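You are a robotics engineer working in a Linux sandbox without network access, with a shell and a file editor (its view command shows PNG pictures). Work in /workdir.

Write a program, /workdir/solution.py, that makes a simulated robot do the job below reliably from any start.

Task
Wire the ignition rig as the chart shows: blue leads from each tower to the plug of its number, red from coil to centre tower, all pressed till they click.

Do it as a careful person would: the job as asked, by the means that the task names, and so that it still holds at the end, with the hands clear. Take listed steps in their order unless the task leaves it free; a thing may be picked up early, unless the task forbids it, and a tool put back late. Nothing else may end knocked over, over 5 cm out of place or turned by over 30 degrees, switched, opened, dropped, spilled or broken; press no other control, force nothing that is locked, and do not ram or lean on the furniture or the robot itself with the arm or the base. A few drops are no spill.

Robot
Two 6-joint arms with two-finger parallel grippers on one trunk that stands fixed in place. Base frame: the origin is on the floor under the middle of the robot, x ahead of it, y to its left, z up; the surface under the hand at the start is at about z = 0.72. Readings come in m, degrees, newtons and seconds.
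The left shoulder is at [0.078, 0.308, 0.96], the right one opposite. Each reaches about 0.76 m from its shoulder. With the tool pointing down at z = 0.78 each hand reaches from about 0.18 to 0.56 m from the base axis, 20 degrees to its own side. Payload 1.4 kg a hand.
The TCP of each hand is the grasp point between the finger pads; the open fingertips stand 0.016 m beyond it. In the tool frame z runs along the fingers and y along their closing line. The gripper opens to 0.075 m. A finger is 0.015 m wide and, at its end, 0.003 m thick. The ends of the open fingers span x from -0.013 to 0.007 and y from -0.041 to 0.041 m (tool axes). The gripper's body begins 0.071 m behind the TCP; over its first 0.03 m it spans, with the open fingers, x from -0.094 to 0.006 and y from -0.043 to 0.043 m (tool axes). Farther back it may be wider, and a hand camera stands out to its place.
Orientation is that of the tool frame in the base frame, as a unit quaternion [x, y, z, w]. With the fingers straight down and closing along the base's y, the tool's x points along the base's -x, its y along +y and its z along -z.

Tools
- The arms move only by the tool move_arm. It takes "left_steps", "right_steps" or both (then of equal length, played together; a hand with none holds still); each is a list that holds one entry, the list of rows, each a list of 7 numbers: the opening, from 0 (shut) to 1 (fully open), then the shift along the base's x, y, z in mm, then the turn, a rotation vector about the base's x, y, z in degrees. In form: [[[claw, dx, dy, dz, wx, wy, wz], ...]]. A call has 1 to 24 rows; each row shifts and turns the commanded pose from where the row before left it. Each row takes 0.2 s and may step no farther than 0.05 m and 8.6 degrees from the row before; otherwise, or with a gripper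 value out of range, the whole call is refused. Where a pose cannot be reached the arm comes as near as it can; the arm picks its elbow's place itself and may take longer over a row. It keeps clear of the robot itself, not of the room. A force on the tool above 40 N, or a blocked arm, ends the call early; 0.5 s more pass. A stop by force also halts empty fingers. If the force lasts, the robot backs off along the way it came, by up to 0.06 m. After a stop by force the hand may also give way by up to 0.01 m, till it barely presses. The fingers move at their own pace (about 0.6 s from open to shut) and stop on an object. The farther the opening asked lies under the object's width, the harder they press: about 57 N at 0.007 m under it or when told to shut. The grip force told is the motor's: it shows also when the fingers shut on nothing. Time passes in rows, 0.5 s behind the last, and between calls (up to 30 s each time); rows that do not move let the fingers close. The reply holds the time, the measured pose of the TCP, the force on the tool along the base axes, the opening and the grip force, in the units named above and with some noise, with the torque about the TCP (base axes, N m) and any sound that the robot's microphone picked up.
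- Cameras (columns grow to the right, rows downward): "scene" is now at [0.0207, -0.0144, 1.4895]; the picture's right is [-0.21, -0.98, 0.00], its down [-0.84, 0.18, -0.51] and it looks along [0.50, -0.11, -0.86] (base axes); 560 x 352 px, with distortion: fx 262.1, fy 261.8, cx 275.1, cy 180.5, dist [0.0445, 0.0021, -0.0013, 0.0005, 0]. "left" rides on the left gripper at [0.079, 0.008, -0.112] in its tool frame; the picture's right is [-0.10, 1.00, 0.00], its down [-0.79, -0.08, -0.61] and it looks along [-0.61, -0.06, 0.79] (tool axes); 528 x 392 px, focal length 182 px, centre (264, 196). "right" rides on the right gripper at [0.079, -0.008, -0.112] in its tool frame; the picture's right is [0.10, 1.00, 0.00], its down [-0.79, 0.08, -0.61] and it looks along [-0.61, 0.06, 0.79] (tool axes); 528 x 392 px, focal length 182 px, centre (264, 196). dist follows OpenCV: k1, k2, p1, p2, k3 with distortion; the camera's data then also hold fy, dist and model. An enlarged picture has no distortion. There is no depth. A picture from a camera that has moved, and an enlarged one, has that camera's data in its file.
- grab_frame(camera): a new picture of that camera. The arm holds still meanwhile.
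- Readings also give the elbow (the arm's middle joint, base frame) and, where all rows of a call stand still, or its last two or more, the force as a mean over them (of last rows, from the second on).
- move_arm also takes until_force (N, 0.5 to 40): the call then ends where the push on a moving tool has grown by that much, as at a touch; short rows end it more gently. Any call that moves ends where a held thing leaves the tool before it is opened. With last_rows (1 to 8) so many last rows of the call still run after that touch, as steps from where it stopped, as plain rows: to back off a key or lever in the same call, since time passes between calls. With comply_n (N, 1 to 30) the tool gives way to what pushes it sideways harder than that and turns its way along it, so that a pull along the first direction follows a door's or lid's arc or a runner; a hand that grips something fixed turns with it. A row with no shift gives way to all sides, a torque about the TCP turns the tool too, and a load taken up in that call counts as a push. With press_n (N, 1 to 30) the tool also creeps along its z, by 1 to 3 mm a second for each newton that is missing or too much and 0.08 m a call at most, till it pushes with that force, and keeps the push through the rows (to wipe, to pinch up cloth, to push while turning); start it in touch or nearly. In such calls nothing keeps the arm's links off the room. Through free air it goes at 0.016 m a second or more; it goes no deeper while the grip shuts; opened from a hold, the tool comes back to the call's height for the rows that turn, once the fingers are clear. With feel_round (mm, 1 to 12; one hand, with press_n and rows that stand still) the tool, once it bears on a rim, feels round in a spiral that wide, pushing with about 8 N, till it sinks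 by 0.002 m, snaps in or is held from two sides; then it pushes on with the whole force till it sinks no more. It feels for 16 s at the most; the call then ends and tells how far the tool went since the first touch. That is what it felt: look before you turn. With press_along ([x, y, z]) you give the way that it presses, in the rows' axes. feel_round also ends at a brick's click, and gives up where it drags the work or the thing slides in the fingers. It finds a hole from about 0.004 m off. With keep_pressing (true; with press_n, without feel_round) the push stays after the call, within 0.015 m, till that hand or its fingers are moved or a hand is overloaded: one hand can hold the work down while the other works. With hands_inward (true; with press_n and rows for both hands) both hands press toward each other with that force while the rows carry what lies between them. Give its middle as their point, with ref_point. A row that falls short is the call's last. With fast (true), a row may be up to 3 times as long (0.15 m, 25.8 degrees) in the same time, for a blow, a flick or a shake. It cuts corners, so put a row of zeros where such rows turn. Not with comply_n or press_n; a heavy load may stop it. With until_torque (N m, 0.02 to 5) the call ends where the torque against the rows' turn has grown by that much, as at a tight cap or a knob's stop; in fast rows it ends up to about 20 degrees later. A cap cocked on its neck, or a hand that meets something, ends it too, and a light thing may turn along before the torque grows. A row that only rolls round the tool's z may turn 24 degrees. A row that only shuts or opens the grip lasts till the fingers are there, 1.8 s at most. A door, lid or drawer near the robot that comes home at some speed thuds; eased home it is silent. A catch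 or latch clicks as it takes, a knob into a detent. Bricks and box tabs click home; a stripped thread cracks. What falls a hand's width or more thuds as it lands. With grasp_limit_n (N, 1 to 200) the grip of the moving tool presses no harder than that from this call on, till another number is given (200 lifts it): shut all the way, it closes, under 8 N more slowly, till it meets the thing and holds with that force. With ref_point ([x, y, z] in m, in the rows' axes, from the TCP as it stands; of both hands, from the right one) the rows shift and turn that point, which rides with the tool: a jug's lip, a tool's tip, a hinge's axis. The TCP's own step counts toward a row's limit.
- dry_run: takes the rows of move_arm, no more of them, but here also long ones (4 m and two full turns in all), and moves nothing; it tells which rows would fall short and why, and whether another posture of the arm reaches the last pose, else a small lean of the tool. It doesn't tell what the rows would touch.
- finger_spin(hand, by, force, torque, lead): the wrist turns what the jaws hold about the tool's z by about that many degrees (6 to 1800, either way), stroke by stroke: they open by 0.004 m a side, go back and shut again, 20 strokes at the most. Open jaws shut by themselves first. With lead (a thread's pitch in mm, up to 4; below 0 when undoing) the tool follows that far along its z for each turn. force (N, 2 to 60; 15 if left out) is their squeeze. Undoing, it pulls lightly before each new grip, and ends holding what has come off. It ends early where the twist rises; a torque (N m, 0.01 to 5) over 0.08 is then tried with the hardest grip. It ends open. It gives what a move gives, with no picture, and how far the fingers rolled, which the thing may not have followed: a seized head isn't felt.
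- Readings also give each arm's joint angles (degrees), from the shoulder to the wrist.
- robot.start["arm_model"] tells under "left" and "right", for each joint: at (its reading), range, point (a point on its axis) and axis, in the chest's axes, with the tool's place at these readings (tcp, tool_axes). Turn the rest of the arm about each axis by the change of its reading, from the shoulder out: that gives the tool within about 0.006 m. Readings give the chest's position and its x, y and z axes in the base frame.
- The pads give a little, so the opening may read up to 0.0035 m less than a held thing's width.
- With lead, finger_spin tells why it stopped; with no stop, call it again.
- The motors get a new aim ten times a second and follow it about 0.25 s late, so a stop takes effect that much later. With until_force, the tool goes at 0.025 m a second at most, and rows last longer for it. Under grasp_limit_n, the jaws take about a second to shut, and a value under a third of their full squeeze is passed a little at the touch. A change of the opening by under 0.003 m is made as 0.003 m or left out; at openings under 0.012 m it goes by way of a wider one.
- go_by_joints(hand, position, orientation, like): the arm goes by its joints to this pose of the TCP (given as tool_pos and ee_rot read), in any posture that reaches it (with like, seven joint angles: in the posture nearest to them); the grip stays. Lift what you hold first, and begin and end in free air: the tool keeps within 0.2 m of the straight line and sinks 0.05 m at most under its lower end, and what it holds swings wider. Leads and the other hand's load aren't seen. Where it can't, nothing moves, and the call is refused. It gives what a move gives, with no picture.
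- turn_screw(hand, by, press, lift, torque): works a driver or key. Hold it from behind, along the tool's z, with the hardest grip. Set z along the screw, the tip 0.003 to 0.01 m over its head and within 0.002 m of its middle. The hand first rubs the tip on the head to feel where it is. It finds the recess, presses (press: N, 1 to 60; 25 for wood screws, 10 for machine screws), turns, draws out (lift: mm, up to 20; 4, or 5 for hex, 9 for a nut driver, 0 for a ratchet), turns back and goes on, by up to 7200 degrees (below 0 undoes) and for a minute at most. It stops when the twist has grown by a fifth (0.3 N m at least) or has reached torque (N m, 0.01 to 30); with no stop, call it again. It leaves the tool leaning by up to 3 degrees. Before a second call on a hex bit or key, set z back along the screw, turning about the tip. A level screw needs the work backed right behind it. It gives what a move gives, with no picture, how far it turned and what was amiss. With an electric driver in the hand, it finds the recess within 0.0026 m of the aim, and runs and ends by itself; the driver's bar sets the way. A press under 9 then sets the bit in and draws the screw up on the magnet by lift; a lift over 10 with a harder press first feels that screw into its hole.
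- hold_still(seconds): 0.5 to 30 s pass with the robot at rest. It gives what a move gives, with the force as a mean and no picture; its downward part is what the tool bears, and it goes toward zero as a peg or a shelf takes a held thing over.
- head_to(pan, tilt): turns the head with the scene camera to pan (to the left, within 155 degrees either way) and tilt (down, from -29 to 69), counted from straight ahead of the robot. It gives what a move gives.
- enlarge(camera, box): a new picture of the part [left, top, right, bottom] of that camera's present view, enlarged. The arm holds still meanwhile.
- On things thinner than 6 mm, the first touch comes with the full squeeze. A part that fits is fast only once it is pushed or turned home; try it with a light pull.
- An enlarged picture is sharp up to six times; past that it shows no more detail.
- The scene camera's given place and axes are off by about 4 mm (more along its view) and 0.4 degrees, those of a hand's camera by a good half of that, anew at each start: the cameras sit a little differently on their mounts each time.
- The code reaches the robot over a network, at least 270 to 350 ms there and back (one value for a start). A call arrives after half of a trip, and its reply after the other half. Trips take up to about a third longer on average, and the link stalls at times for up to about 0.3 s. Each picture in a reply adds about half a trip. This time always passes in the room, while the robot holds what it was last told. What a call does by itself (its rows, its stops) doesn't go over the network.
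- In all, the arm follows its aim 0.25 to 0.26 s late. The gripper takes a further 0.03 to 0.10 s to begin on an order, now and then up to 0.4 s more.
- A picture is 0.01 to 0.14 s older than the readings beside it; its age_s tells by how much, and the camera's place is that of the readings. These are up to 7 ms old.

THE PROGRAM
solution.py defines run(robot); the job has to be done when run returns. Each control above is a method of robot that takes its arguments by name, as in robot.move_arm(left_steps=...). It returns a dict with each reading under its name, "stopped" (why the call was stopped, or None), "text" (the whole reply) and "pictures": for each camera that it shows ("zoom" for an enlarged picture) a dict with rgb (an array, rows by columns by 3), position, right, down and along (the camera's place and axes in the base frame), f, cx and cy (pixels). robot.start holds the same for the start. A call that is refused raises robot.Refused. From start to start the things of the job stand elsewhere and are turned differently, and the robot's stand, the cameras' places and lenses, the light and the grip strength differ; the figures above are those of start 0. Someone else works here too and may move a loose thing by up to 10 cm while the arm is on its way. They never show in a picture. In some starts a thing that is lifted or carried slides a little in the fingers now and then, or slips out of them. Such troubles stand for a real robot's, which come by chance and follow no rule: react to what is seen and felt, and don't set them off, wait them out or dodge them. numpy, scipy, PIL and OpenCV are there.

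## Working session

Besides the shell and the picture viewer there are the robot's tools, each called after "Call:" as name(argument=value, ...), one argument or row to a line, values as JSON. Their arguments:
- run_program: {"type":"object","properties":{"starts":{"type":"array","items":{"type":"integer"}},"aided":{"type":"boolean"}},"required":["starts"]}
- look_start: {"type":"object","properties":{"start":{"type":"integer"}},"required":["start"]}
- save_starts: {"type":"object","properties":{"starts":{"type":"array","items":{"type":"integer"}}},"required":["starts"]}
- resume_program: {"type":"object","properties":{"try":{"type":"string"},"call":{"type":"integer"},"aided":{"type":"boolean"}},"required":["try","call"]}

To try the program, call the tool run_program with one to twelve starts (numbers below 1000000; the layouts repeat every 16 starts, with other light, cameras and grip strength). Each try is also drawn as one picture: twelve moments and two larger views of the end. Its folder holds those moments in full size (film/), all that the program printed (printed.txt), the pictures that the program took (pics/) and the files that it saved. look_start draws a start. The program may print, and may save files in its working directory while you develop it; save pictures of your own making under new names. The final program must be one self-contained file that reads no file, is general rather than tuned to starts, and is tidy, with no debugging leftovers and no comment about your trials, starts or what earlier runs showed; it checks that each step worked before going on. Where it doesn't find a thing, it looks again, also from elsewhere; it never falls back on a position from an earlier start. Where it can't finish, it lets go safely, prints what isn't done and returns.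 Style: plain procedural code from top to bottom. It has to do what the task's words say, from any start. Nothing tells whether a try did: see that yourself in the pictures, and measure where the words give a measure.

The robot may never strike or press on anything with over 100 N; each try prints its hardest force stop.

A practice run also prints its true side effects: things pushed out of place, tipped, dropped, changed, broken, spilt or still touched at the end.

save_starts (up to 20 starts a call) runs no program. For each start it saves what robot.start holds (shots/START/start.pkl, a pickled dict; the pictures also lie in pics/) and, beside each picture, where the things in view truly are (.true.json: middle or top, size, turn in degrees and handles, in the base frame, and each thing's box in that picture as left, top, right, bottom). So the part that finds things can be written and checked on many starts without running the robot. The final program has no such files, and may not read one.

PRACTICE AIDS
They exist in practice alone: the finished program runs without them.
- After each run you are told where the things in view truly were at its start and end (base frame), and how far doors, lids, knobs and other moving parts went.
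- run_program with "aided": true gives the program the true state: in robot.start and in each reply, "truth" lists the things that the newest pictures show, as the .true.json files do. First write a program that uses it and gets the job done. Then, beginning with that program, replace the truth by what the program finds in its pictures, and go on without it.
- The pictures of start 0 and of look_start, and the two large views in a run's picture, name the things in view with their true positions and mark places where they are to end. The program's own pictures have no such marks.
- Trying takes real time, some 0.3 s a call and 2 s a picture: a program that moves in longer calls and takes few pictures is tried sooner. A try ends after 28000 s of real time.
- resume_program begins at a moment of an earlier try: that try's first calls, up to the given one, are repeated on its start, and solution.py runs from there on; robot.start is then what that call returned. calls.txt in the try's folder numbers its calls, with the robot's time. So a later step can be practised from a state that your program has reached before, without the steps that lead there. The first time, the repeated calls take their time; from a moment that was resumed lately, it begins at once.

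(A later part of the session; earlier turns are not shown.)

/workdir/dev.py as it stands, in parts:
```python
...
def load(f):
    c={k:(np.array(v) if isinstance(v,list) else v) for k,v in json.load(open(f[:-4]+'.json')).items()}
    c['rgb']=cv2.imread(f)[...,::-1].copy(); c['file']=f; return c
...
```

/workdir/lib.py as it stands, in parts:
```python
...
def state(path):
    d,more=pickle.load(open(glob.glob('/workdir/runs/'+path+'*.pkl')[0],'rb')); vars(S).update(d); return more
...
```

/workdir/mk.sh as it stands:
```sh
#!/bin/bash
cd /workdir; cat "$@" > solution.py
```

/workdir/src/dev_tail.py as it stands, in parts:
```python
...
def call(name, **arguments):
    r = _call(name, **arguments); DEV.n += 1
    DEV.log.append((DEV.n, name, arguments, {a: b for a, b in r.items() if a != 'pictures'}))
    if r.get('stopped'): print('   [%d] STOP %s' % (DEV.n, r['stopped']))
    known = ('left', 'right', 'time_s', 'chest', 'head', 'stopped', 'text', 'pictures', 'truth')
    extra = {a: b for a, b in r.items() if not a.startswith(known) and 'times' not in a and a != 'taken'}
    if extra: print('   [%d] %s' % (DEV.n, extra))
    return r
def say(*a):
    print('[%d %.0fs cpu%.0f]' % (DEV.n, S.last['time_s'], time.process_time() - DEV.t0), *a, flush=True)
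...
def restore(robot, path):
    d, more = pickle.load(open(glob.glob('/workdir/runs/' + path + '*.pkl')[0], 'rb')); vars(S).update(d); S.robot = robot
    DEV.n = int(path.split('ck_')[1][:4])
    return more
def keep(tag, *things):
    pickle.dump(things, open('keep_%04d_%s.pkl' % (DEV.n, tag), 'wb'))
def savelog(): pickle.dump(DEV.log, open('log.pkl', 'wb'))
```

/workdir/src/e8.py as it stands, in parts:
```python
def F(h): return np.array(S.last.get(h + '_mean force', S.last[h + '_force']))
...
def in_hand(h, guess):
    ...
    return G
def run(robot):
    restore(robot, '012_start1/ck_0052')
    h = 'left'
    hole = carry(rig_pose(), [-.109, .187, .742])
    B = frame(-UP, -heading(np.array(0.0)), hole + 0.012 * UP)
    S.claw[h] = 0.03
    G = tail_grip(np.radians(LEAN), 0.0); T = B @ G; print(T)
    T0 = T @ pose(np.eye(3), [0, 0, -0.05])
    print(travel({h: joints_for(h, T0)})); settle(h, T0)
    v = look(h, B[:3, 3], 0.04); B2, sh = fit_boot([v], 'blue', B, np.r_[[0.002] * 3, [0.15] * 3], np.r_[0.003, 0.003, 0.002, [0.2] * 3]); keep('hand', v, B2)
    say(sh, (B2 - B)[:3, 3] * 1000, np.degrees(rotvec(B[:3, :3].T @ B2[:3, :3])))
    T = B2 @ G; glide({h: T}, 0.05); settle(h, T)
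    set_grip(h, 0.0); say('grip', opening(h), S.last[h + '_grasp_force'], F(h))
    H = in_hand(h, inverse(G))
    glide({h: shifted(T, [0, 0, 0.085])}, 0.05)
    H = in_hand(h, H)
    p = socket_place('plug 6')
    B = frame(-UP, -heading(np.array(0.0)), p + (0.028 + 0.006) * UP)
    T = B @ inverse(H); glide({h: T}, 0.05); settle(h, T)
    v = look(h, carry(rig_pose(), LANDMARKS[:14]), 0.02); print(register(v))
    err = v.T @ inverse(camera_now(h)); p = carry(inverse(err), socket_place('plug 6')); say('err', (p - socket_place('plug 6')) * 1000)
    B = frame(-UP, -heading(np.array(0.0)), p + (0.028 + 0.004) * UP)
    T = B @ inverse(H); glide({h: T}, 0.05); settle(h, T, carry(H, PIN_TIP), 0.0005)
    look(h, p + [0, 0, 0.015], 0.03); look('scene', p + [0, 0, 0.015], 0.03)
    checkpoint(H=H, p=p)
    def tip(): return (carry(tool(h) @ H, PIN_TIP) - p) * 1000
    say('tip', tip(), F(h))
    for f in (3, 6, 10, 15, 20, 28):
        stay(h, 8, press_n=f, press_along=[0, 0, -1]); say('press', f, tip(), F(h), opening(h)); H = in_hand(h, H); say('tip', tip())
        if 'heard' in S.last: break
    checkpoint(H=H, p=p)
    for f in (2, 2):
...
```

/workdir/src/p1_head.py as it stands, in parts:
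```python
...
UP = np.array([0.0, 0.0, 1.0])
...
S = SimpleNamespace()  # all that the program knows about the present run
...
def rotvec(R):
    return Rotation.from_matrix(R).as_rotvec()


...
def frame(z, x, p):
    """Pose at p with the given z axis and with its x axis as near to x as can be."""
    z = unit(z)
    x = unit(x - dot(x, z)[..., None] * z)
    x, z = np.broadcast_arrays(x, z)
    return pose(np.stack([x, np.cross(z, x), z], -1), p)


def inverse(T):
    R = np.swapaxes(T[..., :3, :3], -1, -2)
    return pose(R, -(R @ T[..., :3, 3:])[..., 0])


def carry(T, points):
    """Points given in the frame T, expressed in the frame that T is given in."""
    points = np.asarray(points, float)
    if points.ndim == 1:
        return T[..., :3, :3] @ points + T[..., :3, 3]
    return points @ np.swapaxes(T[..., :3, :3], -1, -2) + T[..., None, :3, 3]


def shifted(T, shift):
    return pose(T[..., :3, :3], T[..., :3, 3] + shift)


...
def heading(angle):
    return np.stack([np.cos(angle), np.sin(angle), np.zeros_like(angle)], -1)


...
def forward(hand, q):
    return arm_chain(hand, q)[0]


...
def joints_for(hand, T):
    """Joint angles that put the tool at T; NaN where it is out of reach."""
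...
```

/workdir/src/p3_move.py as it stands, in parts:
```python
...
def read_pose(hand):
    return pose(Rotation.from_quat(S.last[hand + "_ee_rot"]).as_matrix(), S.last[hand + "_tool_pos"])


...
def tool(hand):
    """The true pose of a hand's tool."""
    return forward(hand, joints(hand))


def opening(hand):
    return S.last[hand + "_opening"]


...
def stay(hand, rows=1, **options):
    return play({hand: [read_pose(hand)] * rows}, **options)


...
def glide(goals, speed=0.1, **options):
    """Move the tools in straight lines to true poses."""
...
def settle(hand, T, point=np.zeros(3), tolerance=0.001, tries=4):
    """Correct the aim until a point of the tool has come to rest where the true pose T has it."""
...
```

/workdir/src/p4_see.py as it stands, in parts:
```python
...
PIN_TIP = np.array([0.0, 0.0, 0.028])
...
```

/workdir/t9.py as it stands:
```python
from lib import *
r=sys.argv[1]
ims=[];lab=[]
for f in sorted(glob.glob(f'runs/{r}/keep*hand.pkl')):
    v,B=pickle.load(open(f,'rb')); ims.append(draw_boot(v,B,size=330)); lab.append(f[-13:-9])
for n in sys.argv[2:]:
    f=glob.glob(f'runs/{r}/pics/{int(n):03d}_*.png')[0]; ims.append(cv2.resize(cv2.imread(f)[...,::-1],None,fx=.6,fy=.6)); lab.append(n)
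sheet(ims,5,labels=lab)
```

View /workdir/v/a.png

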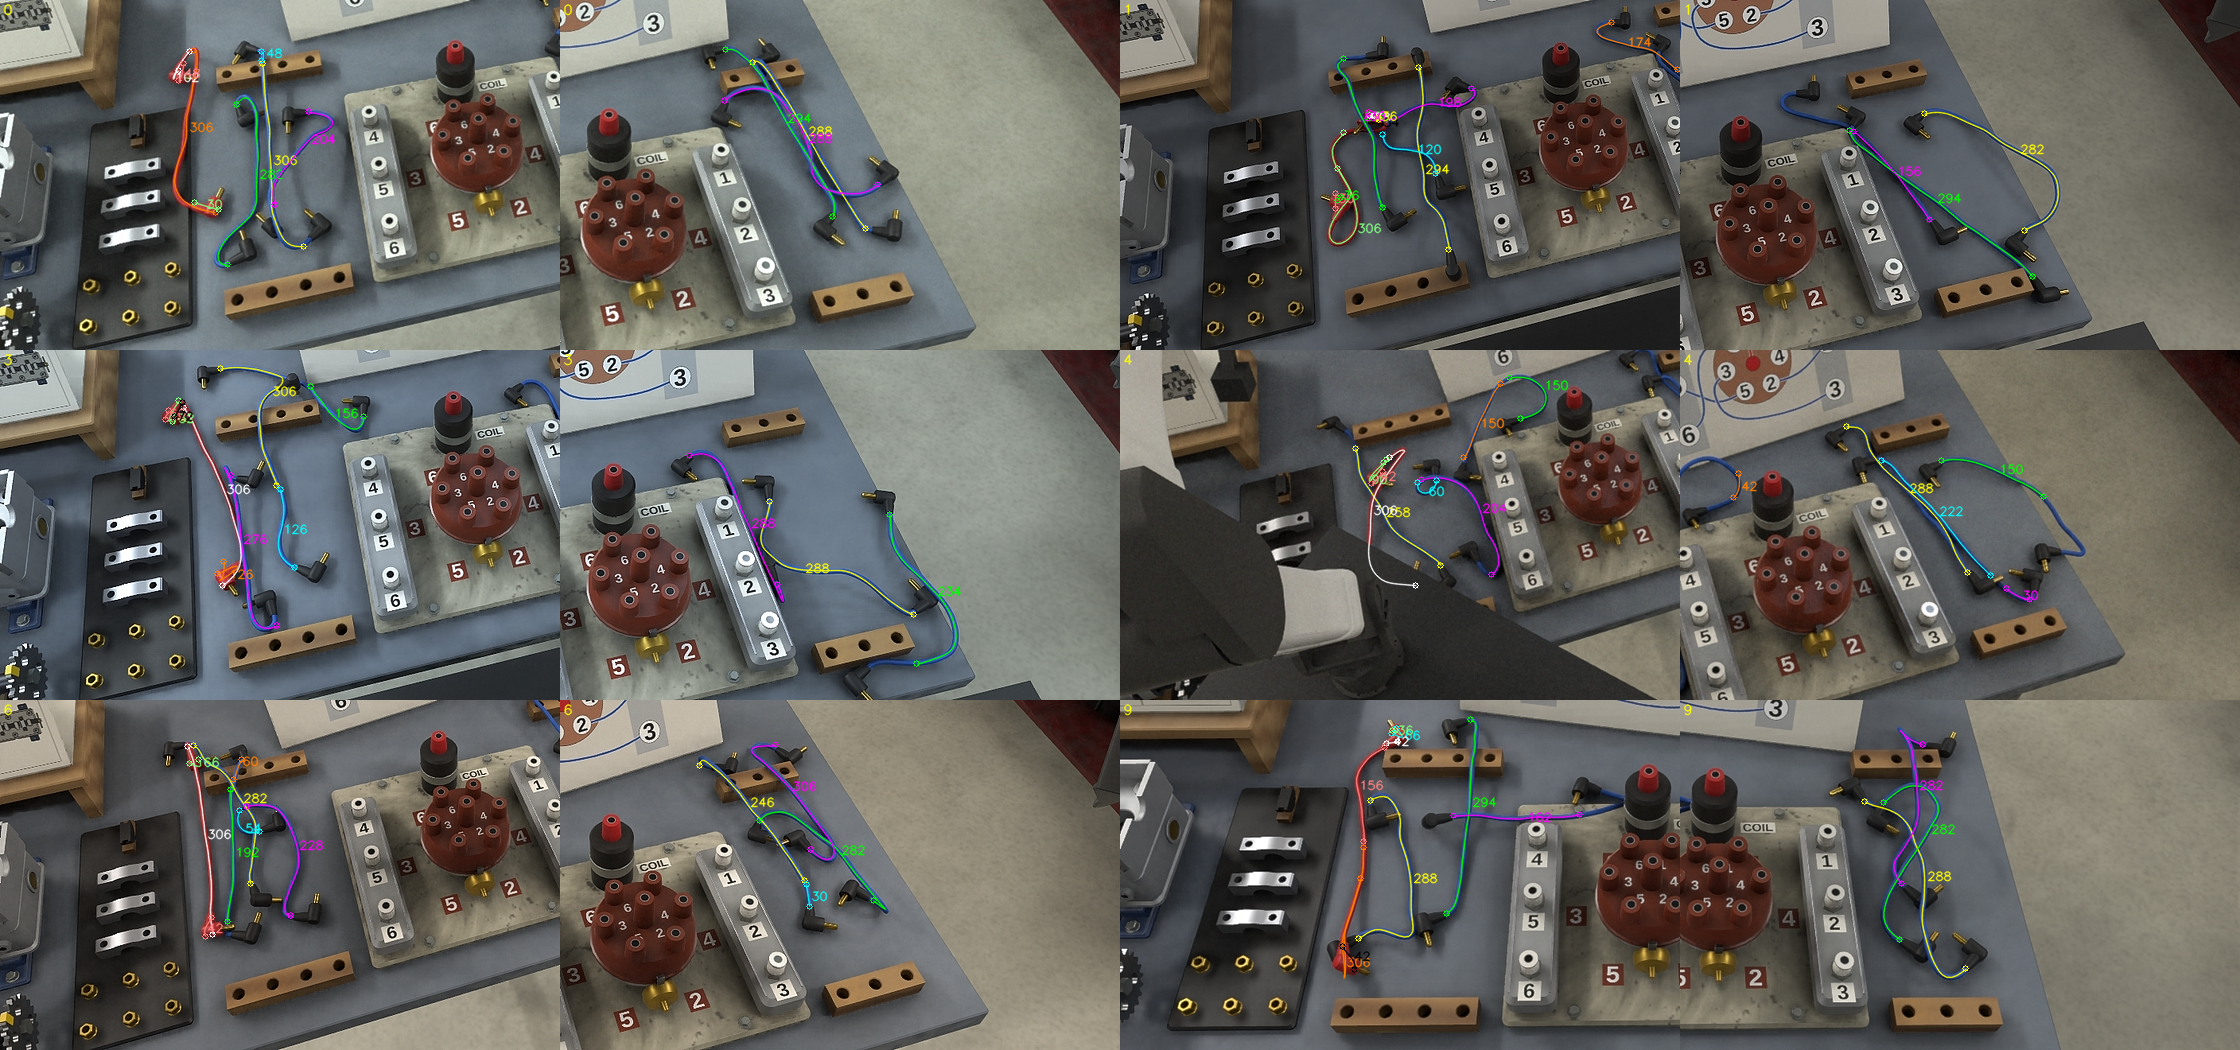

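```bash
cd /workdir && python3 t9.py 013_start1 93 99 100 120; grep -A22 "^83\b" runs/013_start1/calls.txt | head -5 | cut -c1-200
```

```text
83 184.1 s enlarge
84 186.7 s move_arm
85 187.1 s enlarge
86 189.7 s move_arm
87 190.1 s enlarge
```

View /workdir/v/a.png

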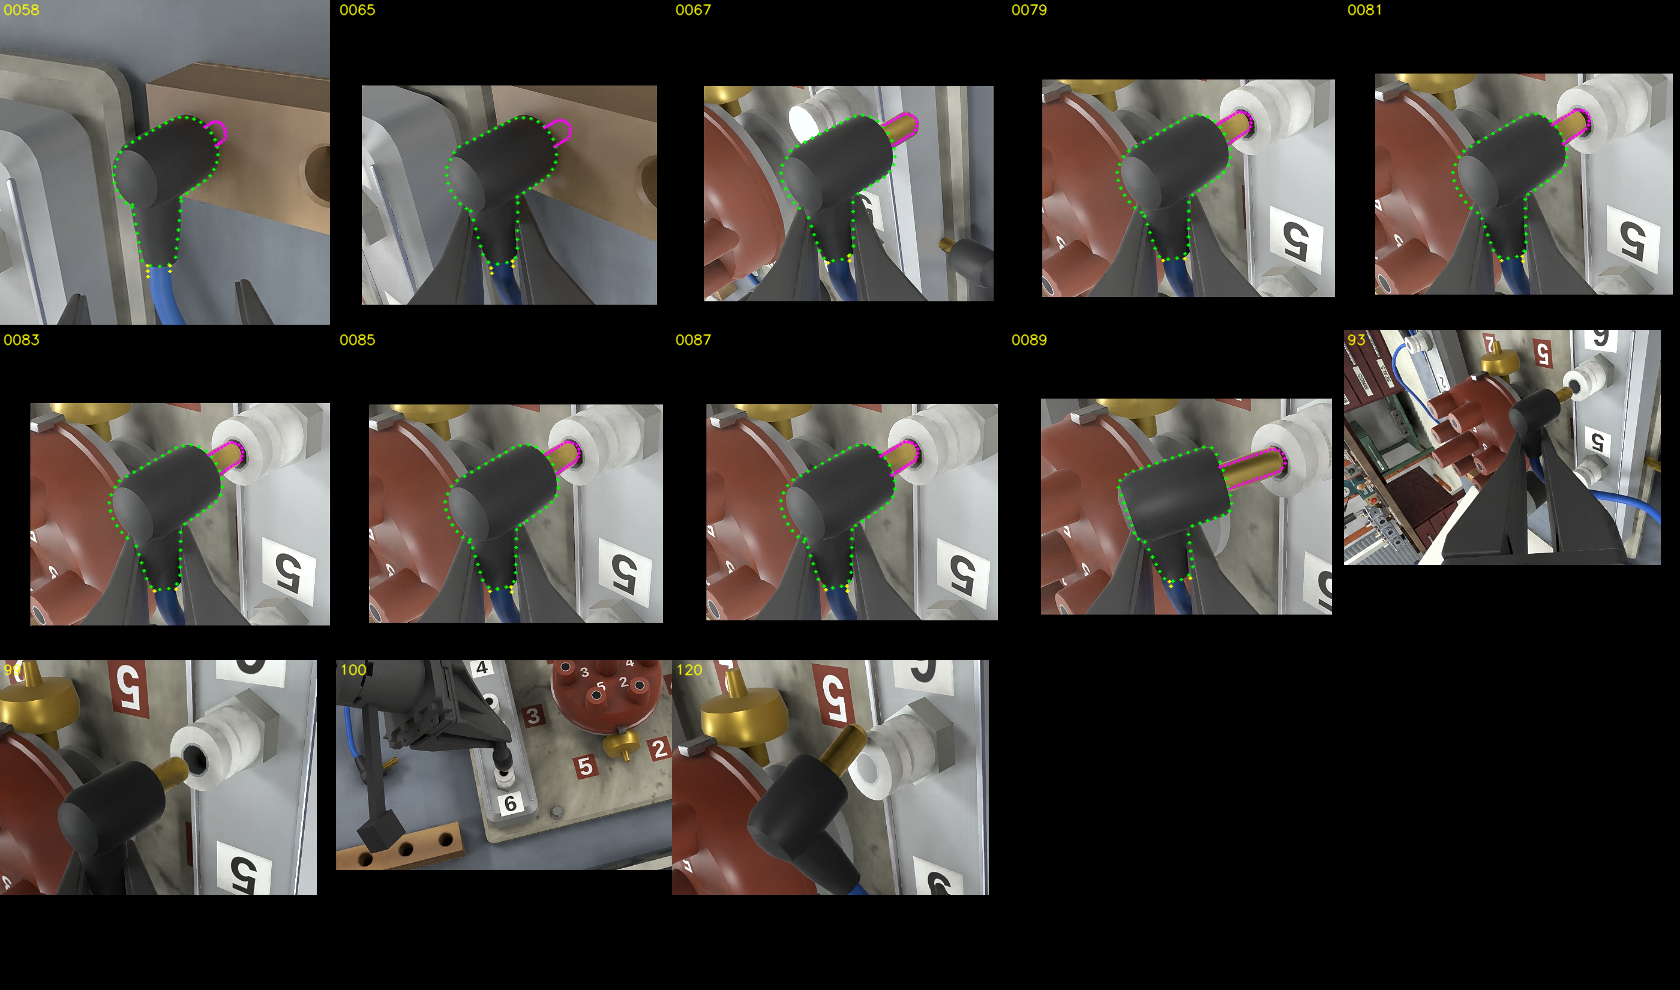

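```bash
cd /workdir && grep -E "down|grip|lift" runs/008_start1/printed.txt | cut -c1-150; python3 - <<'E'
import pickle,numpy as np
L=pickle.load(open('/workdir/runs/013_start1/log.pkl','rb'))
for n,name,a,r in L:
    if name=='move_arm' and n>=76: print(n,a.get('press_n'),r['left_joint angles'],r['left_torque'],r['left_force'],[k for k in r if not k.startswith(('left','right','chest','head','time','text'))], r['text'].split('\n')[-1][:200] if n==78 else '')
E
```

```text
[79 153s cpu0] grip 0.0154 57.9 [ 0.25 -0.91  2.04]
[82 157s cpu0] lift 0.0154 [ 1.59 -0.2  -3.85]
[95 170s cpu0] down [ 0.9545  1.5452 43.748 ] [ 2.  0. 43.] [0.38 0.07 0.9 ] 0.0154
[97 173s cpu0] down [ 0.4527  1.44   42.3462] [ 2.  0. 41.] [ 0.61 -0.06  1.9 ] 0.0154
[99 175s cpu0] down [ 0.6583  1.5377 40.2532] [ 2.  0. 39.] [-0.44  0.52  2.21] 0.0154
[102 178s cpu0] down [ 0.6544  1.2301 38.7514] [ 2.  0. 37.] [-0.48  0.73  2.41] 0.0154
[104 180s cpu0] down [ 0.561   1.3263 36.6482] [ 2.  0. 35.] [-0.37  0.63  2.57] 0.0154
[106 183s cpu0] down [ 0.6593  1.1209 35.4466] [ 2.  0. 33.] [-0.33  0.6   2.51] 0.0154
[109 185s cpu0] down [ 0.4754  1.427  34.8569] [ 2.  0. 31.] [ 0.99 -0.45  6.42] 0.0154
[111 188s cpu0] down [ 0.3756  1.4262 34.5564] [ 2.  0. 29.] [ 2.73 -1.86  9.25] 0.0154
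[113 190s cpu0] down [ 0.3662  1.3309 34.037 ] [ 2.  0. 27.] [ 3.25 -1.81 12.72] 0.0154
[116 193s cpu0] down [ 0.2601  0.9267 33.4475] [ 2.  0. 25.] [ 4.33 -1.24 15.83] 0.0154
[118 196s cpu0] down [ 0.6664  0.9353 32.8291] [ 2.  0. 23.] [-0.25  2.77 16.26] 0.0154
[120 198s cpu0] down [ 0.2663  0.725  32.2575] [ 2.  0. 21.] [ 4.41 -0.58 19.7 ] 0.0154
[123 201s cpu0] down [ 1.5693 -0.309  25.1765] [ 2.  0. 19.] [1.09 1.11 9.33] 0.0154
[125 203s cpu0] down [ 1.4749 -0.1079 24.5753] [ 2.  0. 17.] [ 1.51  0.81 12.26] 0.0154
78 3 [30.8, 31.4, 0.0, 120.1, 1.3, 49.5, 37.2] [0.11, 0.1, -0.11] [3.3, 4.0, 2.8] ['stopped'] head pan, tilt: [-14.1, 58.7]
80 6 [30.7, 31.7, 0.0, 120.1, 0.9, 48.9, 37.2] [0.19, 0.16, -0.17] [1.1, 7.9, 10.5] ['stopped'] 
82 10 [30.6, 31.8, 0.0, 120.2, 0.7, 48.8, 37.2] [0.26, 0.12, -0.18] [2.3, 9.1, 11.8] ['stopped'] 
84 15 [30.4, 32.3, 0.0, 120.3, -0.1, 48.0, 37.6] [0.27, 0.22, -0.25] [3.7, 13.3, 15.4] ['stopped'] 
86 20 [30.2, 33.0, 0.0, 120.4, -1.1, 47.0, 38.1] [0.59, 0.18, -0.31] [2.4, 17.8, 23.1] ['stopped'] 
88 28 [30.7, 36.4, 0.0, 120.5, -8.9, 44.2, 40.8] [0.32, 0.17, 0.01] [3.1, 4.6, 18.2] ['stopped'] 
90 2 [31.1, 35.5, 0.0, 120.6, -7.9, 46.7, 40.4] [0.01, 0.02, 0.16] [-2.9, -0.5, 9.2] ['stopped'] 
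91 2 [31.1, 35.6, 0.0, 120.6, -8.1, 46.5, 40.4] [-0.03, -0.02, 0.16] [-2.7, 0.2, 9.7] ['stopped'] 
92 None [31.1, 35.8, 0.0, 120.4, -7.2, 49.1, 39.0] [-0.03, 0.16, 0.06] [1.7, -2.7, 4.1] ['stopped'] 
93 None [26.1, 27.8, 0.0, 124.2, 2.6, 49.1, 32.5] [0.01, -0.07, 0.12] [3.6, -2.5, -1.9] ['stopped'] 
```

```bash
cd /workdir && python3 - <<'E'
s=open('src/e8.py').read()
head=s[:s.index('def run(')]
open('src/e9.py','w').write(head+'''
def run(robot):
    m = restore(robot, '013_start1/ck_0077'); H, p = m['H'], m['p']; h = 'left'
    def tip(): return (carry(tool(h) @ H, PIN_TIP) - p) * 1000
    def extra(): return [l for l in S.last['text'].split('\\n') if not l.startswith(('left', 'right', 'chest', 'head p', 'time'))]
    for off, kw in (([0, 0], dict(press_n=20, feel_round=3)), ([0.002, 0.002], dict(press_n=20, feel_round=5)), ([0, 0], dict(press_n=20, comply_n=1)), ([-0.002, -0.002], dict(press_n=20, feel_round=5))):
        B = frame(-UP, -heading(np.array(0.0)), p + (0.028 + 0.003) * UP + np.r_[off, 0])
        T = B @ inverse(H); glide({h: T}, 0.05); settle(h, T, carry(H, PIN_TIP), 0.0006)
        say('=== trial', off, kw, tip(), F(h))
        try:
            stay(h, 12, press_along=[0, 0, -1], **kw)
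        except robot.Refused as e:
            say(e); continue
        say(tip(), F(h), extra()); H = in_hand(h, H); say('tip', tip())
        for k in range(2):
            stay(h, 8, press_n=1, press_along=[0, 0, -1]); say('ease', tip(), F(h))
        for k in range(12):
            glide({h: shifted(tool(h), 0.005 * UP)}, 0.03); say('pull', tip(), S.last[h + '_force'])
            if tip()[2] > 4: break
        H = in_hand(h, H)
        if opening(h) < 0.005: break
    savelog()
''')
E
./mk.sh src/p[1-5]_*.py src/dev_tail.py src/e9.py
```

```text
(no output)
```

Call:
resume_program(
  try="013_start1",
  call=77,
)

```text
start 1: the program ran to its end; ended at 285 s after 68 calls; force stops 3, the hardest at 43 N; side effects: blue lead a is still touched; picture: runs/014_start1/film.png
truly, at the start (base frame, m): blue ignition lead middle [0.426, 0.066, 0.738]; black boot middle [0.273, 0.055, 0.746], turned -90.0 degrees; black boot middle [0.579, 0.055, 0.746], turned 90.0 degrees; blue ignition lead middle [0.515, 0.145, 0.74]; black boot middle [0.364, 0.112, 0.728], turned -160.0 degrees; black boot middle [0.633, 0.112, 0.728], turned 65.0 degrees; blue ignition lead middle [0.483, 0.061, 0.731]; black boot middle [0.387, 0.044, 0.729], turned -121.0 degrees; black boot middle [0.53, 0.014, 0.73], turned 45.0 degrees; blue ignition lead middle [0.496, -0.284, 0.725]; black boot middle [0.353, -0.352, 0.728], turned 9.0 degrees; black boot middle [0.601, -0.253, 0.728], turned -84.0 degrees; blue ignition lead middle [0.427, -0.456, 0.734]; black boot middle [0.309, -0.43, 0.728], turned -61.0 degrees; blue ignition lead middle [0.395, -0.35, 0.729]; black boot middle [0.253, -0.434, 0.728], turned -49.0 degrees
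truly, at the end (base frame, m): blue ignition lead middle [0.438, 0.033, 0.758]; black boot middle [0.306, -0.011, 0.797], turned -85.0 degrees; black boot middle [0.582, 0.054, 0.746], turned 95.0 degrees; blue ignition lead middle [0.515, 0.144, 0.739]; black boot middle [0.364, 0.112, 0.728], turned -159.0 degrees; black boot middle [0.633, 0.112, 0.728], turned 80.0 degrees; blue ignition lead middle [0.5, 0.035, 0.733]; black boot middle [0.546, -0.011, 0.73], turned 1.0 degrees; blue ignition lead middle [0.496, -0.284, 0.725]; black boot middle [0.353, -0.352, 0.728], turned 9.0 degrees; black boot middle [0.601, -0.253, 0.728], turned -84.0 degrees; blue ignition lead middle [0.427, -0.456, 0.734]; black boot middle [0.309, -0.43, 0.728], turned -61.0 degrees; black boot middle [0.503, -0.376, 0.727], turned -62.0 degrees; blue ignition lead middle [0.395, -0.35, 0.729]; black boot middle [0.253, -0.434, 0.728], turned -49.0 degrees
 held from two sides; the commanded pose is now the measured one
   [129] {'the left tool went since the first touch': [0.0032, 0.0012, -0.0119]}
[129 266s cpu1] [ -0.9573  -0.2367 -12.0436] [-1.42  6.54  9.04] ['the left tool went since the first touch: [0.0032, 0.0012, -0.0119]', 'stopped in row 12 (left hand): it sank and bears again, or is held from two sides; the commanded pose is now the measured one']
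[130 266s cpu1] in hand [0.5741] [0.5724 0.6079 2.43  ] [ 22.4575 -24.0713  -2.7692]
[130 266s cpu1] tip [  9.4869 -10.052   -9.6435]
[131 269s cpu1] ease [  9.3743 -10.3563  -9.3349] [0.67 2.15 5.04]
[132 271s cpu1] ease [  9.6005 -10.7575  -8.6633] [1.6  2.42 2.44]
[133 272s cpu1] pull [11.8512 -8.914  -8.2507] [3.4, -5.0, -9.7]
[134 273s cpu1] pull [11.9267 -8.12   -7.4298] [1.9, -9.7, -16.9]
[135 274s cpu1] pull [12.4313 -6.4487 -6.524 ] [5.0, -16.4, -24.2]
[136 276s cpu1] pull [12.9018 -5.3963 -5.6726] [6.4, -23.0, -31.7]
   [137] STOP stopped in row 1 (left hand): the force on the tool passed its limit at 43 N (the readings are from after the stop); the commanded pose is now the measured one
   [137] {'stops so far': '1, the hardest at 43 N'}
[137 277s cpu1] pull [11.7113 -4.455  -7.6986] [-2.4, -5.9, -0.7]
   [138] {'stops so far': '1, the hardest at 43 N'}
[138 278s cpu1] pull [11.8702 -4.6408 -7.0011] [3.3, -10.6, -16.5]
   [139] {'stops so far': '1, the hardest at 43 N'}
[139 279s cpu1] pull [12.555  -3.9655 -5.9757] [3.9, -18.9, -28.0]
   [140] STOP stopped in row 1 (left hand): the force on the tool passed its limit at 43 N (the readings are from after the stop); the commanded pose is now the measured one
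   [140] {'stops so far': '2, the hardest at 43 N'}
[140 280s cpu1] pull [11.6738 -3.1509 -7.6895] [-0.7, -6.8, -3.2]
   [141] {'stops so far': '2, the hardest at 43 N'}
[141 281s cpu1] pull [11.9367 -3.2341 -6.994 ] [3.7, -11.0, -15.0]
   [142] {'stops so far': '2, the hardest at 43 N'}
[142 282s cpu1] pull [13.0244 -2.3283 -5.8265] [5.0, -21.6, -32.3]
   [143] STOP stopped in row 1 (left hand): the force on the tool passed its limit at 41 N (the readings are from after the stop); the commanded pose is now the measured one
   [143] {'stops so far': '3, the hardest at 43 N'}
[143 283s cpu1] pull [11.6551 -2.2619 -7.3679] [1.8, -7.2, -4.1]
   [144] {'stops so far': '3, the hardest at 43 N'}
[144 284s cpu1] pull [11.9188 -2.263  -6.6573] [6.5, -15.4, -22.2]
[145 284s cpu1] in hand [0.5603] [-0.5372 -2.506   3.4461] [ 1.551   1.868  -5.8112]
```

```bash
cd /workdir && cut -c1-260 runs/014_start1/printed.txt | grep -v "STOP\|stops so" | head -52; python3 t9.py 014_start1
```

```text
[81 180s cpu0] === trial [0, 0] {'press_n': 20, 'feel_round': 3} [-0.2137  0.3833  3.2963] [1.5 0.6 1.2]
   [82] {'the left tool went since the first touch': [0.0031, 0.0027, -0.007]}
[82 188s cpu0] [-0.0061 -0.1528 -8.0769] [-0.84  4.04  9.73] ['the left tool went since the first touch: [0.0031, 0.0027, -0.007]', 'stopped in row 12 (left hand): it sank and bears again, or is held from two sides; the commanded pose is now the measured one']
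[83 188s cpu0] in hand [0.613] [0.6661 0.4939 0.7698] [14.6383 -6.9598  0.3873]
[83 188s cpu0] tip [ 2.1038 -6.8396 -6.9345]
[84 190s cpu0] ease [ 2.2966 -6.9408 -6.4341] [-1.41  3.31  4.37]
[85 193s cpu0] ease [ 2.1167 -6.9136 -6.1293] [0.03 2.71 4.7 ]
[86 194s cpu0] pull [ 2.3203 -6.757  -5.7439] [4.5, -0.9, -5.1]
[87 195s cpu0] pull [ 4.3086 -5.4063 -5.1606] [3.0, -3.7, -10.0]
[88 196s cpu0] pull [ 5.0943 -4.9238 -4.6105] [0.7, -7.9, -15.3]
[89 197s cpu0] pull [ 5.4006 -4.4248 -3.7877] [4.4, -12.8, -19.9]
[90 198s cpu0] pull [ 6.1609 -3.8723  9.0651] [-0.5, -0.7, -3.3]
[91 198s cpu0] in hand [0.632] [ 2.5208 -1.5216 -2.014 ] [-12.0474   8.4473   0.9718]
[96 204s cpu0] === trial [0.002, 0.002] {'press_n': 20, 'feel_round': 5} [1.7496 1.8915 3.5702] [-2.9  2.9  0.7]
   [97] {'the left tool went since the first touch': [0.0055, 0.0005, -0.0039]}
[97 222s cpu0] [ 6.1117  0.7366 -2.8547] [-0.35  3.15 10.43] ['the left tool went since the first touch: [0.0055, 0.0005, -0.0039]']
[98 222s cpu0] in hand [0.6441] [-2.2317  2.5379 -0.4818] [-6.7931  4.8695  5.1196]
[98 222s cpu0] tip [ 6.1094  6.7206 -2.4409]
[99 225s cpu0] ease [ 7.0139  7.2301 -2.6135] [-2.94  2.22  6.15]
[100 228s cpu0] ease [ 7.7966  7.8129 -2.6692] [-2.83  1.26  5.03]
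[101 229s cpu0] pull [ 8.0709  7.8357 -1.7588] [2.5, -1.7, 0.5]
[102 230s cpu0] pull [14.3342 13.7282 -5.2928] [2.8, -1.9, -4.4]
[103 231s cpu0] pull [15.9525 15.1802 -1.7058] [-0.4, -1.4, -4.1]
[104 232s cpu0] pull [15.9424 15.689   2.5003] [0.1, -0.5, -4.2]
[105 233s cpu0] pull [15.8519 15.4206  7.8752] [-0.3, -0.2, -3.8]
[106 233s cpu0] in hand [0.725] [0.1974 0.4395 0.0821] [ 0.9765 -0.1951  0.6596]
[111 239s cpu0] === trial [0, 0] {'press_n': 20, 'comply_n': 1} [-7.7746  5.5439 -1.9585] [-9.6 20.3 11.1]
[112 242s cpu0] [ -4.0523   8.6758 -17.8182] [-4.78 11.09 13.48] []
[113 242s cpu0] in hand [0.6393] [-0.2383  0.507  -0.1963] [-2.5884  1.7804  1.7001]
[113 242s cpu0] tip [ -4.6166  10.4912 -17.82  ]
[114 245s cpu0] ease [ -3.8836  10.9801 -17.807 ] [-3.76  2.65  6.04]
[115 248s cpu1] ease [ -3.0335  11.6677 -17.684 ] [-5.61  1.84  5.03]
[116 249s cpu1] pull [ -1.6655  12.6173 -16.7636] [-2.8, -0.7, -3.3]
[117 250s cpu1] pull [ 10.7899  14.6181 -16.6348] [0.1, 0.4, -2.1]
[118 251s cpu1] pull [ 19.2535  15.1375 -11.9165] [-1.5, -0.9, -4.7]
[119 252s cpu1] pull [20.0381 15.0425 -7.3382] [1.1, -2.5, -4.5]
[120 253s cpu1] pull [20.5449 15.0707 -2.0097] [2.6, -2.0, -5.2]
[121 254s cpu1] pull [20.9701 15.6098  3.0087] [-0.7, -1.0, -4.3]
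[122 255s cpu1] pull [20.6119 15.5981  7.1169] [-0.6, -0.1, -5.2]
[123 255s cpu1] in hand [0.6501] [ 0.6789  0.6388 -0.863 ] [ 2.2989 -0.1313  2.7596]
[128 261s cpu1] === trial [-0.002, -0.002] {'press_n': 20, 'feel_round': 5} [-2.5775 -0.4548  2.0329] [-0.4 -0.4 -4.1]
   [129] {'the left tool went since the first touch': [0.0032, 0.0012, -0.0119]}
[129 266s cpu1] [ -0.9573  -0.2367 -12.0436] [-1.42  6.54  9.04] ['the left tool went since the first touch: [0.0032, 0.0012, -0.0119]', 'stopped in row 12 (left hand): it sank and bears again, or is held from two sides; the commanded pose is now the measured 
[130 266s cpu1] in hand [0.5741] [0.5724 0.6079 2.43  ] [ 22.4575 -24.0713  -2.7692]
[130 266s cpu1] tip [  9.4869 -10.052   -9.6435]
[131 269s cpu1] ease [  9.3743 -10.3563  -9.3349] [0.67 2.15 5.04]
[132 271s cpu1] ease [  9.6005 -10.7575  -8.6633] [1.6  2.42 2.44]
[133 272s cpu1] pull [11.8512 -8.914  -8.2507] [3.4, -5.0, -9.7]
[134 273s cpu1] pull [11.9267 -8.12   -7.4298] [1.9, -9.7, -16.9]
[135 274s cpu1] pull [12.4313 -6.4487 -6.524 ] [5.0, -16.4, -24.2]
[136 276s cpu1] pull [12.9018 -5.3963 -5.6726] [6.4, -23.0, -31.7]
[137 277s cpu1] pull [11.7113 -4.455  -7.6986] [-2.4, -5.9, -0.7]
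```

View /workdir/v/a.png

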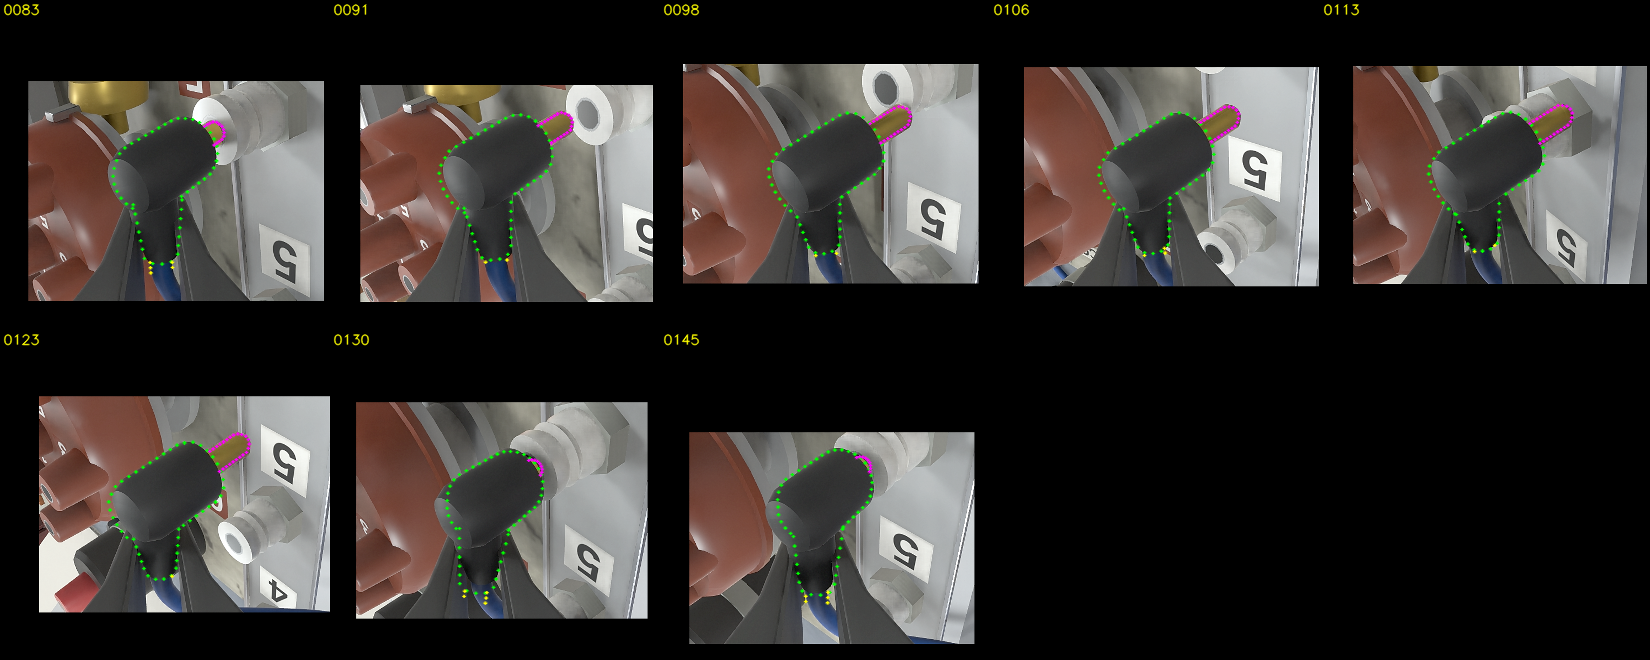

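```bash
cd /workdir
python3 - <<'E'
s=open('src/e8.py').read()
head=s[:s.index('def run(')]
open('src/e9.py','w').write(head+'''
def run(robot):
    m = restore(robot, '013_start1/ck_0077'); S.last = robot.start; h = 'left'
    q0 = joints_for(h, read_pose(h)); cur = forward(h, q0); data = []
    def go(q):
        nonlocal cur
        T = forward(h, q); d = (T[:3, 3] - cur[:3, 3]) * 1000; w = np.degrees(rotvec(T[:3, :3] @ cur[:3, :3].T)); cur = T
        r = call('move_arm', left_steps=[[np.r_[0, d / 2, w / 2].tolist()] * 2 + [[0] * 7] * 4])
        data.append((q, joints_for(h, read_pose(h)), F(h), np.array(r['left_torque']), r['stopped']))
    go(q0)
    for j, a in enumerate((0.02, 0.02, 0.025, 0.07, 0.08, 0.08)):
        for s in (0.5, 1, 0, -0.5, -1, 0):
            go(q0 + s * a * np.eye(6)[j])
    keep('stiff', data)
''')
E
./mk.sh src/p[1-5]_*.py src/dev_tail.py src/e9.py
```

```text
(no output)
```

Call:
resume_program(
  try="014_start1",
  call=143,
)

```text
start 1: the program ran to its end; ended at 360 s after 37 calls; force stops 3, the hardest at 43 N; side effects: blue lead a is still touched; picture: runs/015_start1/film.png
truly, at the start (base frame, m): blue ignition lead middle [0.426, 0.066, 0.738]; black boot middle [0.273, 0.055, 0.746], turned -90.0 degrees; black boot middle [0.579, 0.055, 0.746], turned 90.0 degrees; blue ignition lead middle [0.515, 0.145, 0.74]; black boot middle [0.364, 0.112, 0.728], turned -160.0 degrees; black boot middle [0.633, 0.112, 0.728], turned 65.0 degrees; blue ignition lead middle [0.483, 0.061, 0.731]; black boot middle [0.387, 0.044, 0.729], turned -121.0 degrees; black boot middle [0.53, 0.014, 0.73], turned 45.0 degrees; blue ignition lead middle [0.496, -0.284, 0.725]; black boot middle [0.353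, -0.352, 0.728], turned 9.0 degrees; black boot middle [0.601, -0.253, 0.728], turned -84.0 degrees; blue ignition lead middle [0.427, -0.456, 0.734]; black boot middle [0.309, -0.43, 0.728], turned -61.0 degrees; blue ignition lead middle [0.395, -0.35, 0.729]; black boot middle [0.253, -0.434, 0.728], turned -49.0 degrees
truly, at the end (base frame, m): blue ignition lead middle [0.437, 0.033, 0.757]; black boot middle [0.306, -0.011, 0.798], turned -84.0 degrees; black boot middle [0.582, 0.054, 0.746], turned 97.0 degrees; blue ignition lead middle [0.515, 0.144, 0.739]; black boot middle [0.364, 0.112, 0.728], turned -159.0 degrees; black boot middle [0.633, 0.112, 0.728], turned 80.0 degrees; blue ignition lead middle [0.499, 0.035, 0.733]; black boot middle [0.396, 0.031, 0.733], turned 113.0 degrees; black boot middle [0.547, -0.011, 0.73], turned 2.0 degrees; blue ignition lead middle [0.496, -0.284, 0.725]; black boot middle [0.353, -0.352, 0.728], turned 9.0 degrees; black boot middle [0.601, -0.253, 0.728], turned -84.0 degrees; blue ignition lead middle [0.427, -0.456, 0.734]; black boot middle [0.309, -0.43, 0.728], turned -61.0 degrees; black boot middle [0.503, -0.376, 0.727], turned -62.0 degrees; blue ignition lead middle [0.395, -0.35, 0.729]
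   [78] {'stops so far': '3, the hardest at 43 N'}
   [79] {'stops so far': '3, the hardest at 43 N'}
   [80] {'stops so far': '3, the hardest at 43 N'}
   [81] {'stops so far': '3, the hardest at 43 N'}
   [82] {'stops so far': '3, the hardest at 43 N'}
   [83] {'stops so far': '3, the hardest at 43 N'}
   [84] {'stops so far': '3, the hardest at 43 N'}
   [85] {'stops so far': '3, the hardest at 43 N'}
   [86] {'stops so far': '3, the hardest at 43 N'}
   [87] {'stops so far': '3, the hardest at 43 N'}
   [88] {'stops so far': '3, the hardest at 43 N'}
   [89] {'stops so far': '3, the hardest at 43 N'}
   [90] {'stops so far': '3, the hardest at 43 N'}
   [91] {'stops so far': '3, the hardest at 43 N'}
   [92] {'stops so far': '3, the hardest at 43 N'}
   [93] {'stops so far': '3, the hardest at 43 N'}
   [94] {'stops so far': '3, the hardest at 43 N'}
   [95] {'stops so far': '3, the hardest at 43 N'}
   [96] {'stops so far': '3, the hardest at 43 N'}
   [97] {'stops so far': '3, the hardest at 43 N'}
   [98] {'stops so far': '3, the hardest at 43 N'}
   [99] {'stops so far': '3, the hardest at 43 N'}
   [100] {'stops so far': '3, the hardest at 43 N'}
   [101] {'stops so far': '3, the hardest at 43 N'}
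   [102] {'stops so far': '3, the hardest at 43 N'}
   [103] {'stops so far': '3, the hardest at 43 N'}
   [104] {'stops so far': '3, the hardest at 43 N'}
   [105] {'stops so far': '3, the hardest at 43 N'}
   [106] {'stops so far': '3, the hardest at 43 N'}
   [107] {'stops so far': '3, the hardest at 43 N'}
   [108] {'stops so far': '3, the hardest at 43 N'}
   [109] {'stops so far': '3, the hardest at 43 N'}
   [110] {'stops so far': '3, the hardest at 43 N'}
   [111] {'stops so far': '3, the hardest at 43 N'}
   [112] {'stops so far': '3, the hardest at 43 N'}
   [113] {'stops so far': '3, the hardest at 43 N'}
   [114] {'stops so far': '3, the hardest at 43 N'}
```

```bash
cd /workdir && cat > t10.py <<'E'
from lib import *
state('013_start1/ck_0077')
D,=pickle.load(open(glob.glob('runs/015_start1/keep*stiff.pkl')[0],'rb'))
def jac(h,q):
    T=forward(h,q+1e-5*np.eye(7,6)); return np.r_[(T[:6,:3,3]-T[6,:3,3]).T,rotvec(T[:6,:3,:3]@T[6,:3,:3].T).T]/1e-5
E_=np.array([d[0]-d[1] for d in D]); tau=np.array([-jac('left',d[1]).T@np.r_[d[2],d[3]] for d in D])
print([d[4] for d in D if d[4]])
for j in range(6):
    k,b=np.polyfit(E_[:,j],tau[:,j],1); print(j,'k',k.round(1),'b',b.round(2),'res',np.std(tau[:,j]-k*E_[:,j]-b).round(3),'range',np.ptp(E_[:,j]).round(3))
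for d in D[1::3]: print(np.degrees(d[0]-D[0][0]).round(1),np.degrees(d[1]-D[0][1]).round(2),d[2])
E
python3 t10.py
```

```text
[]
0 k 304.9 b -1.46 res 0.618 range 0.018
1 k 265.5 b -0.57 res 0.601 range 0.021
2 k 64.3 b -0.11 res 0.921 range 0.012
3 k 10.6 b -0.17 res 0.367 range 0.118
4 k 5.7 b -0.03 res 0.386 range 0.137
5 k 8.2 b -0.02 res 0.093 range 0.058
[0.6 0.  0.  0.  0.  0. ] [ 0.31  0.03  0.3  -0.63  0.    0.  ] [ 4.99 -3.68 -4.09]
[-0.6  0.   0.   0.   0.   0. ] [-0.31  0.15  0.   -0.22 -0.51  0.15] [ -0.34 -10.82  -8.48]
[0.  0.6 0.  0.  0.  0. ] [-0.3   0.37 -0.   -0.38 -0.68  0.34] [-4.68 -0.98  0.88]
[ 0.  -0.6  0.   0.   0.   0. ] [-0.25  0.12 -0.01 -0.28 -0.54  0.25] [  0.94  -6.01 -12.66]
[0.  0.  0.7 0.  0.  0. ] [-0.1  -0.14  0.77 -1.24  0.03  0.42] [-1.91 -6.53 -3.71]
[ 0.   0.  -0.7  0.   0.   0. ] [-0.12  0.21 -0.52  0.69 -0.34  0.28] [-6.31  2.03  0.25]
[0. 0. 0. 2. 0. 0.] [-0.2   0.15 -0.3   0.38 -0.58 -0.04] [-1.22 -1.88 -2.66]
[ 0.  0.  0. -2.  0.  0.] [-0.19  0.1  -0.07 -0.12 -0.47  0.14] [ 0.21 -3.07 -1.92]
[0.  0.  0.  0.  2.3 0. ] [-0.24  0.12  0.26 -0.77 -0.2   0.06] [-1.35 -2.59 -1.99]
[ 0.   0.   0.   0.  -2.3  0. ] [-0.03 -0.03 -0.02  0.03 -0.28  0.2 ] [-0.36 -2.81 -2.58]
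[0.  0.  0.  0.  0.  2.3] [-0.17  0.12 -0.09  0.05 -0.48  0.99] [-2.27  1.58 -2.27]
[ 0.   0.   0.   0.   0.  -2.3] [-0.1   0.01  0.   -0.27 -0.63 -0.79] [-1.1  -1.69 -2.27]
```

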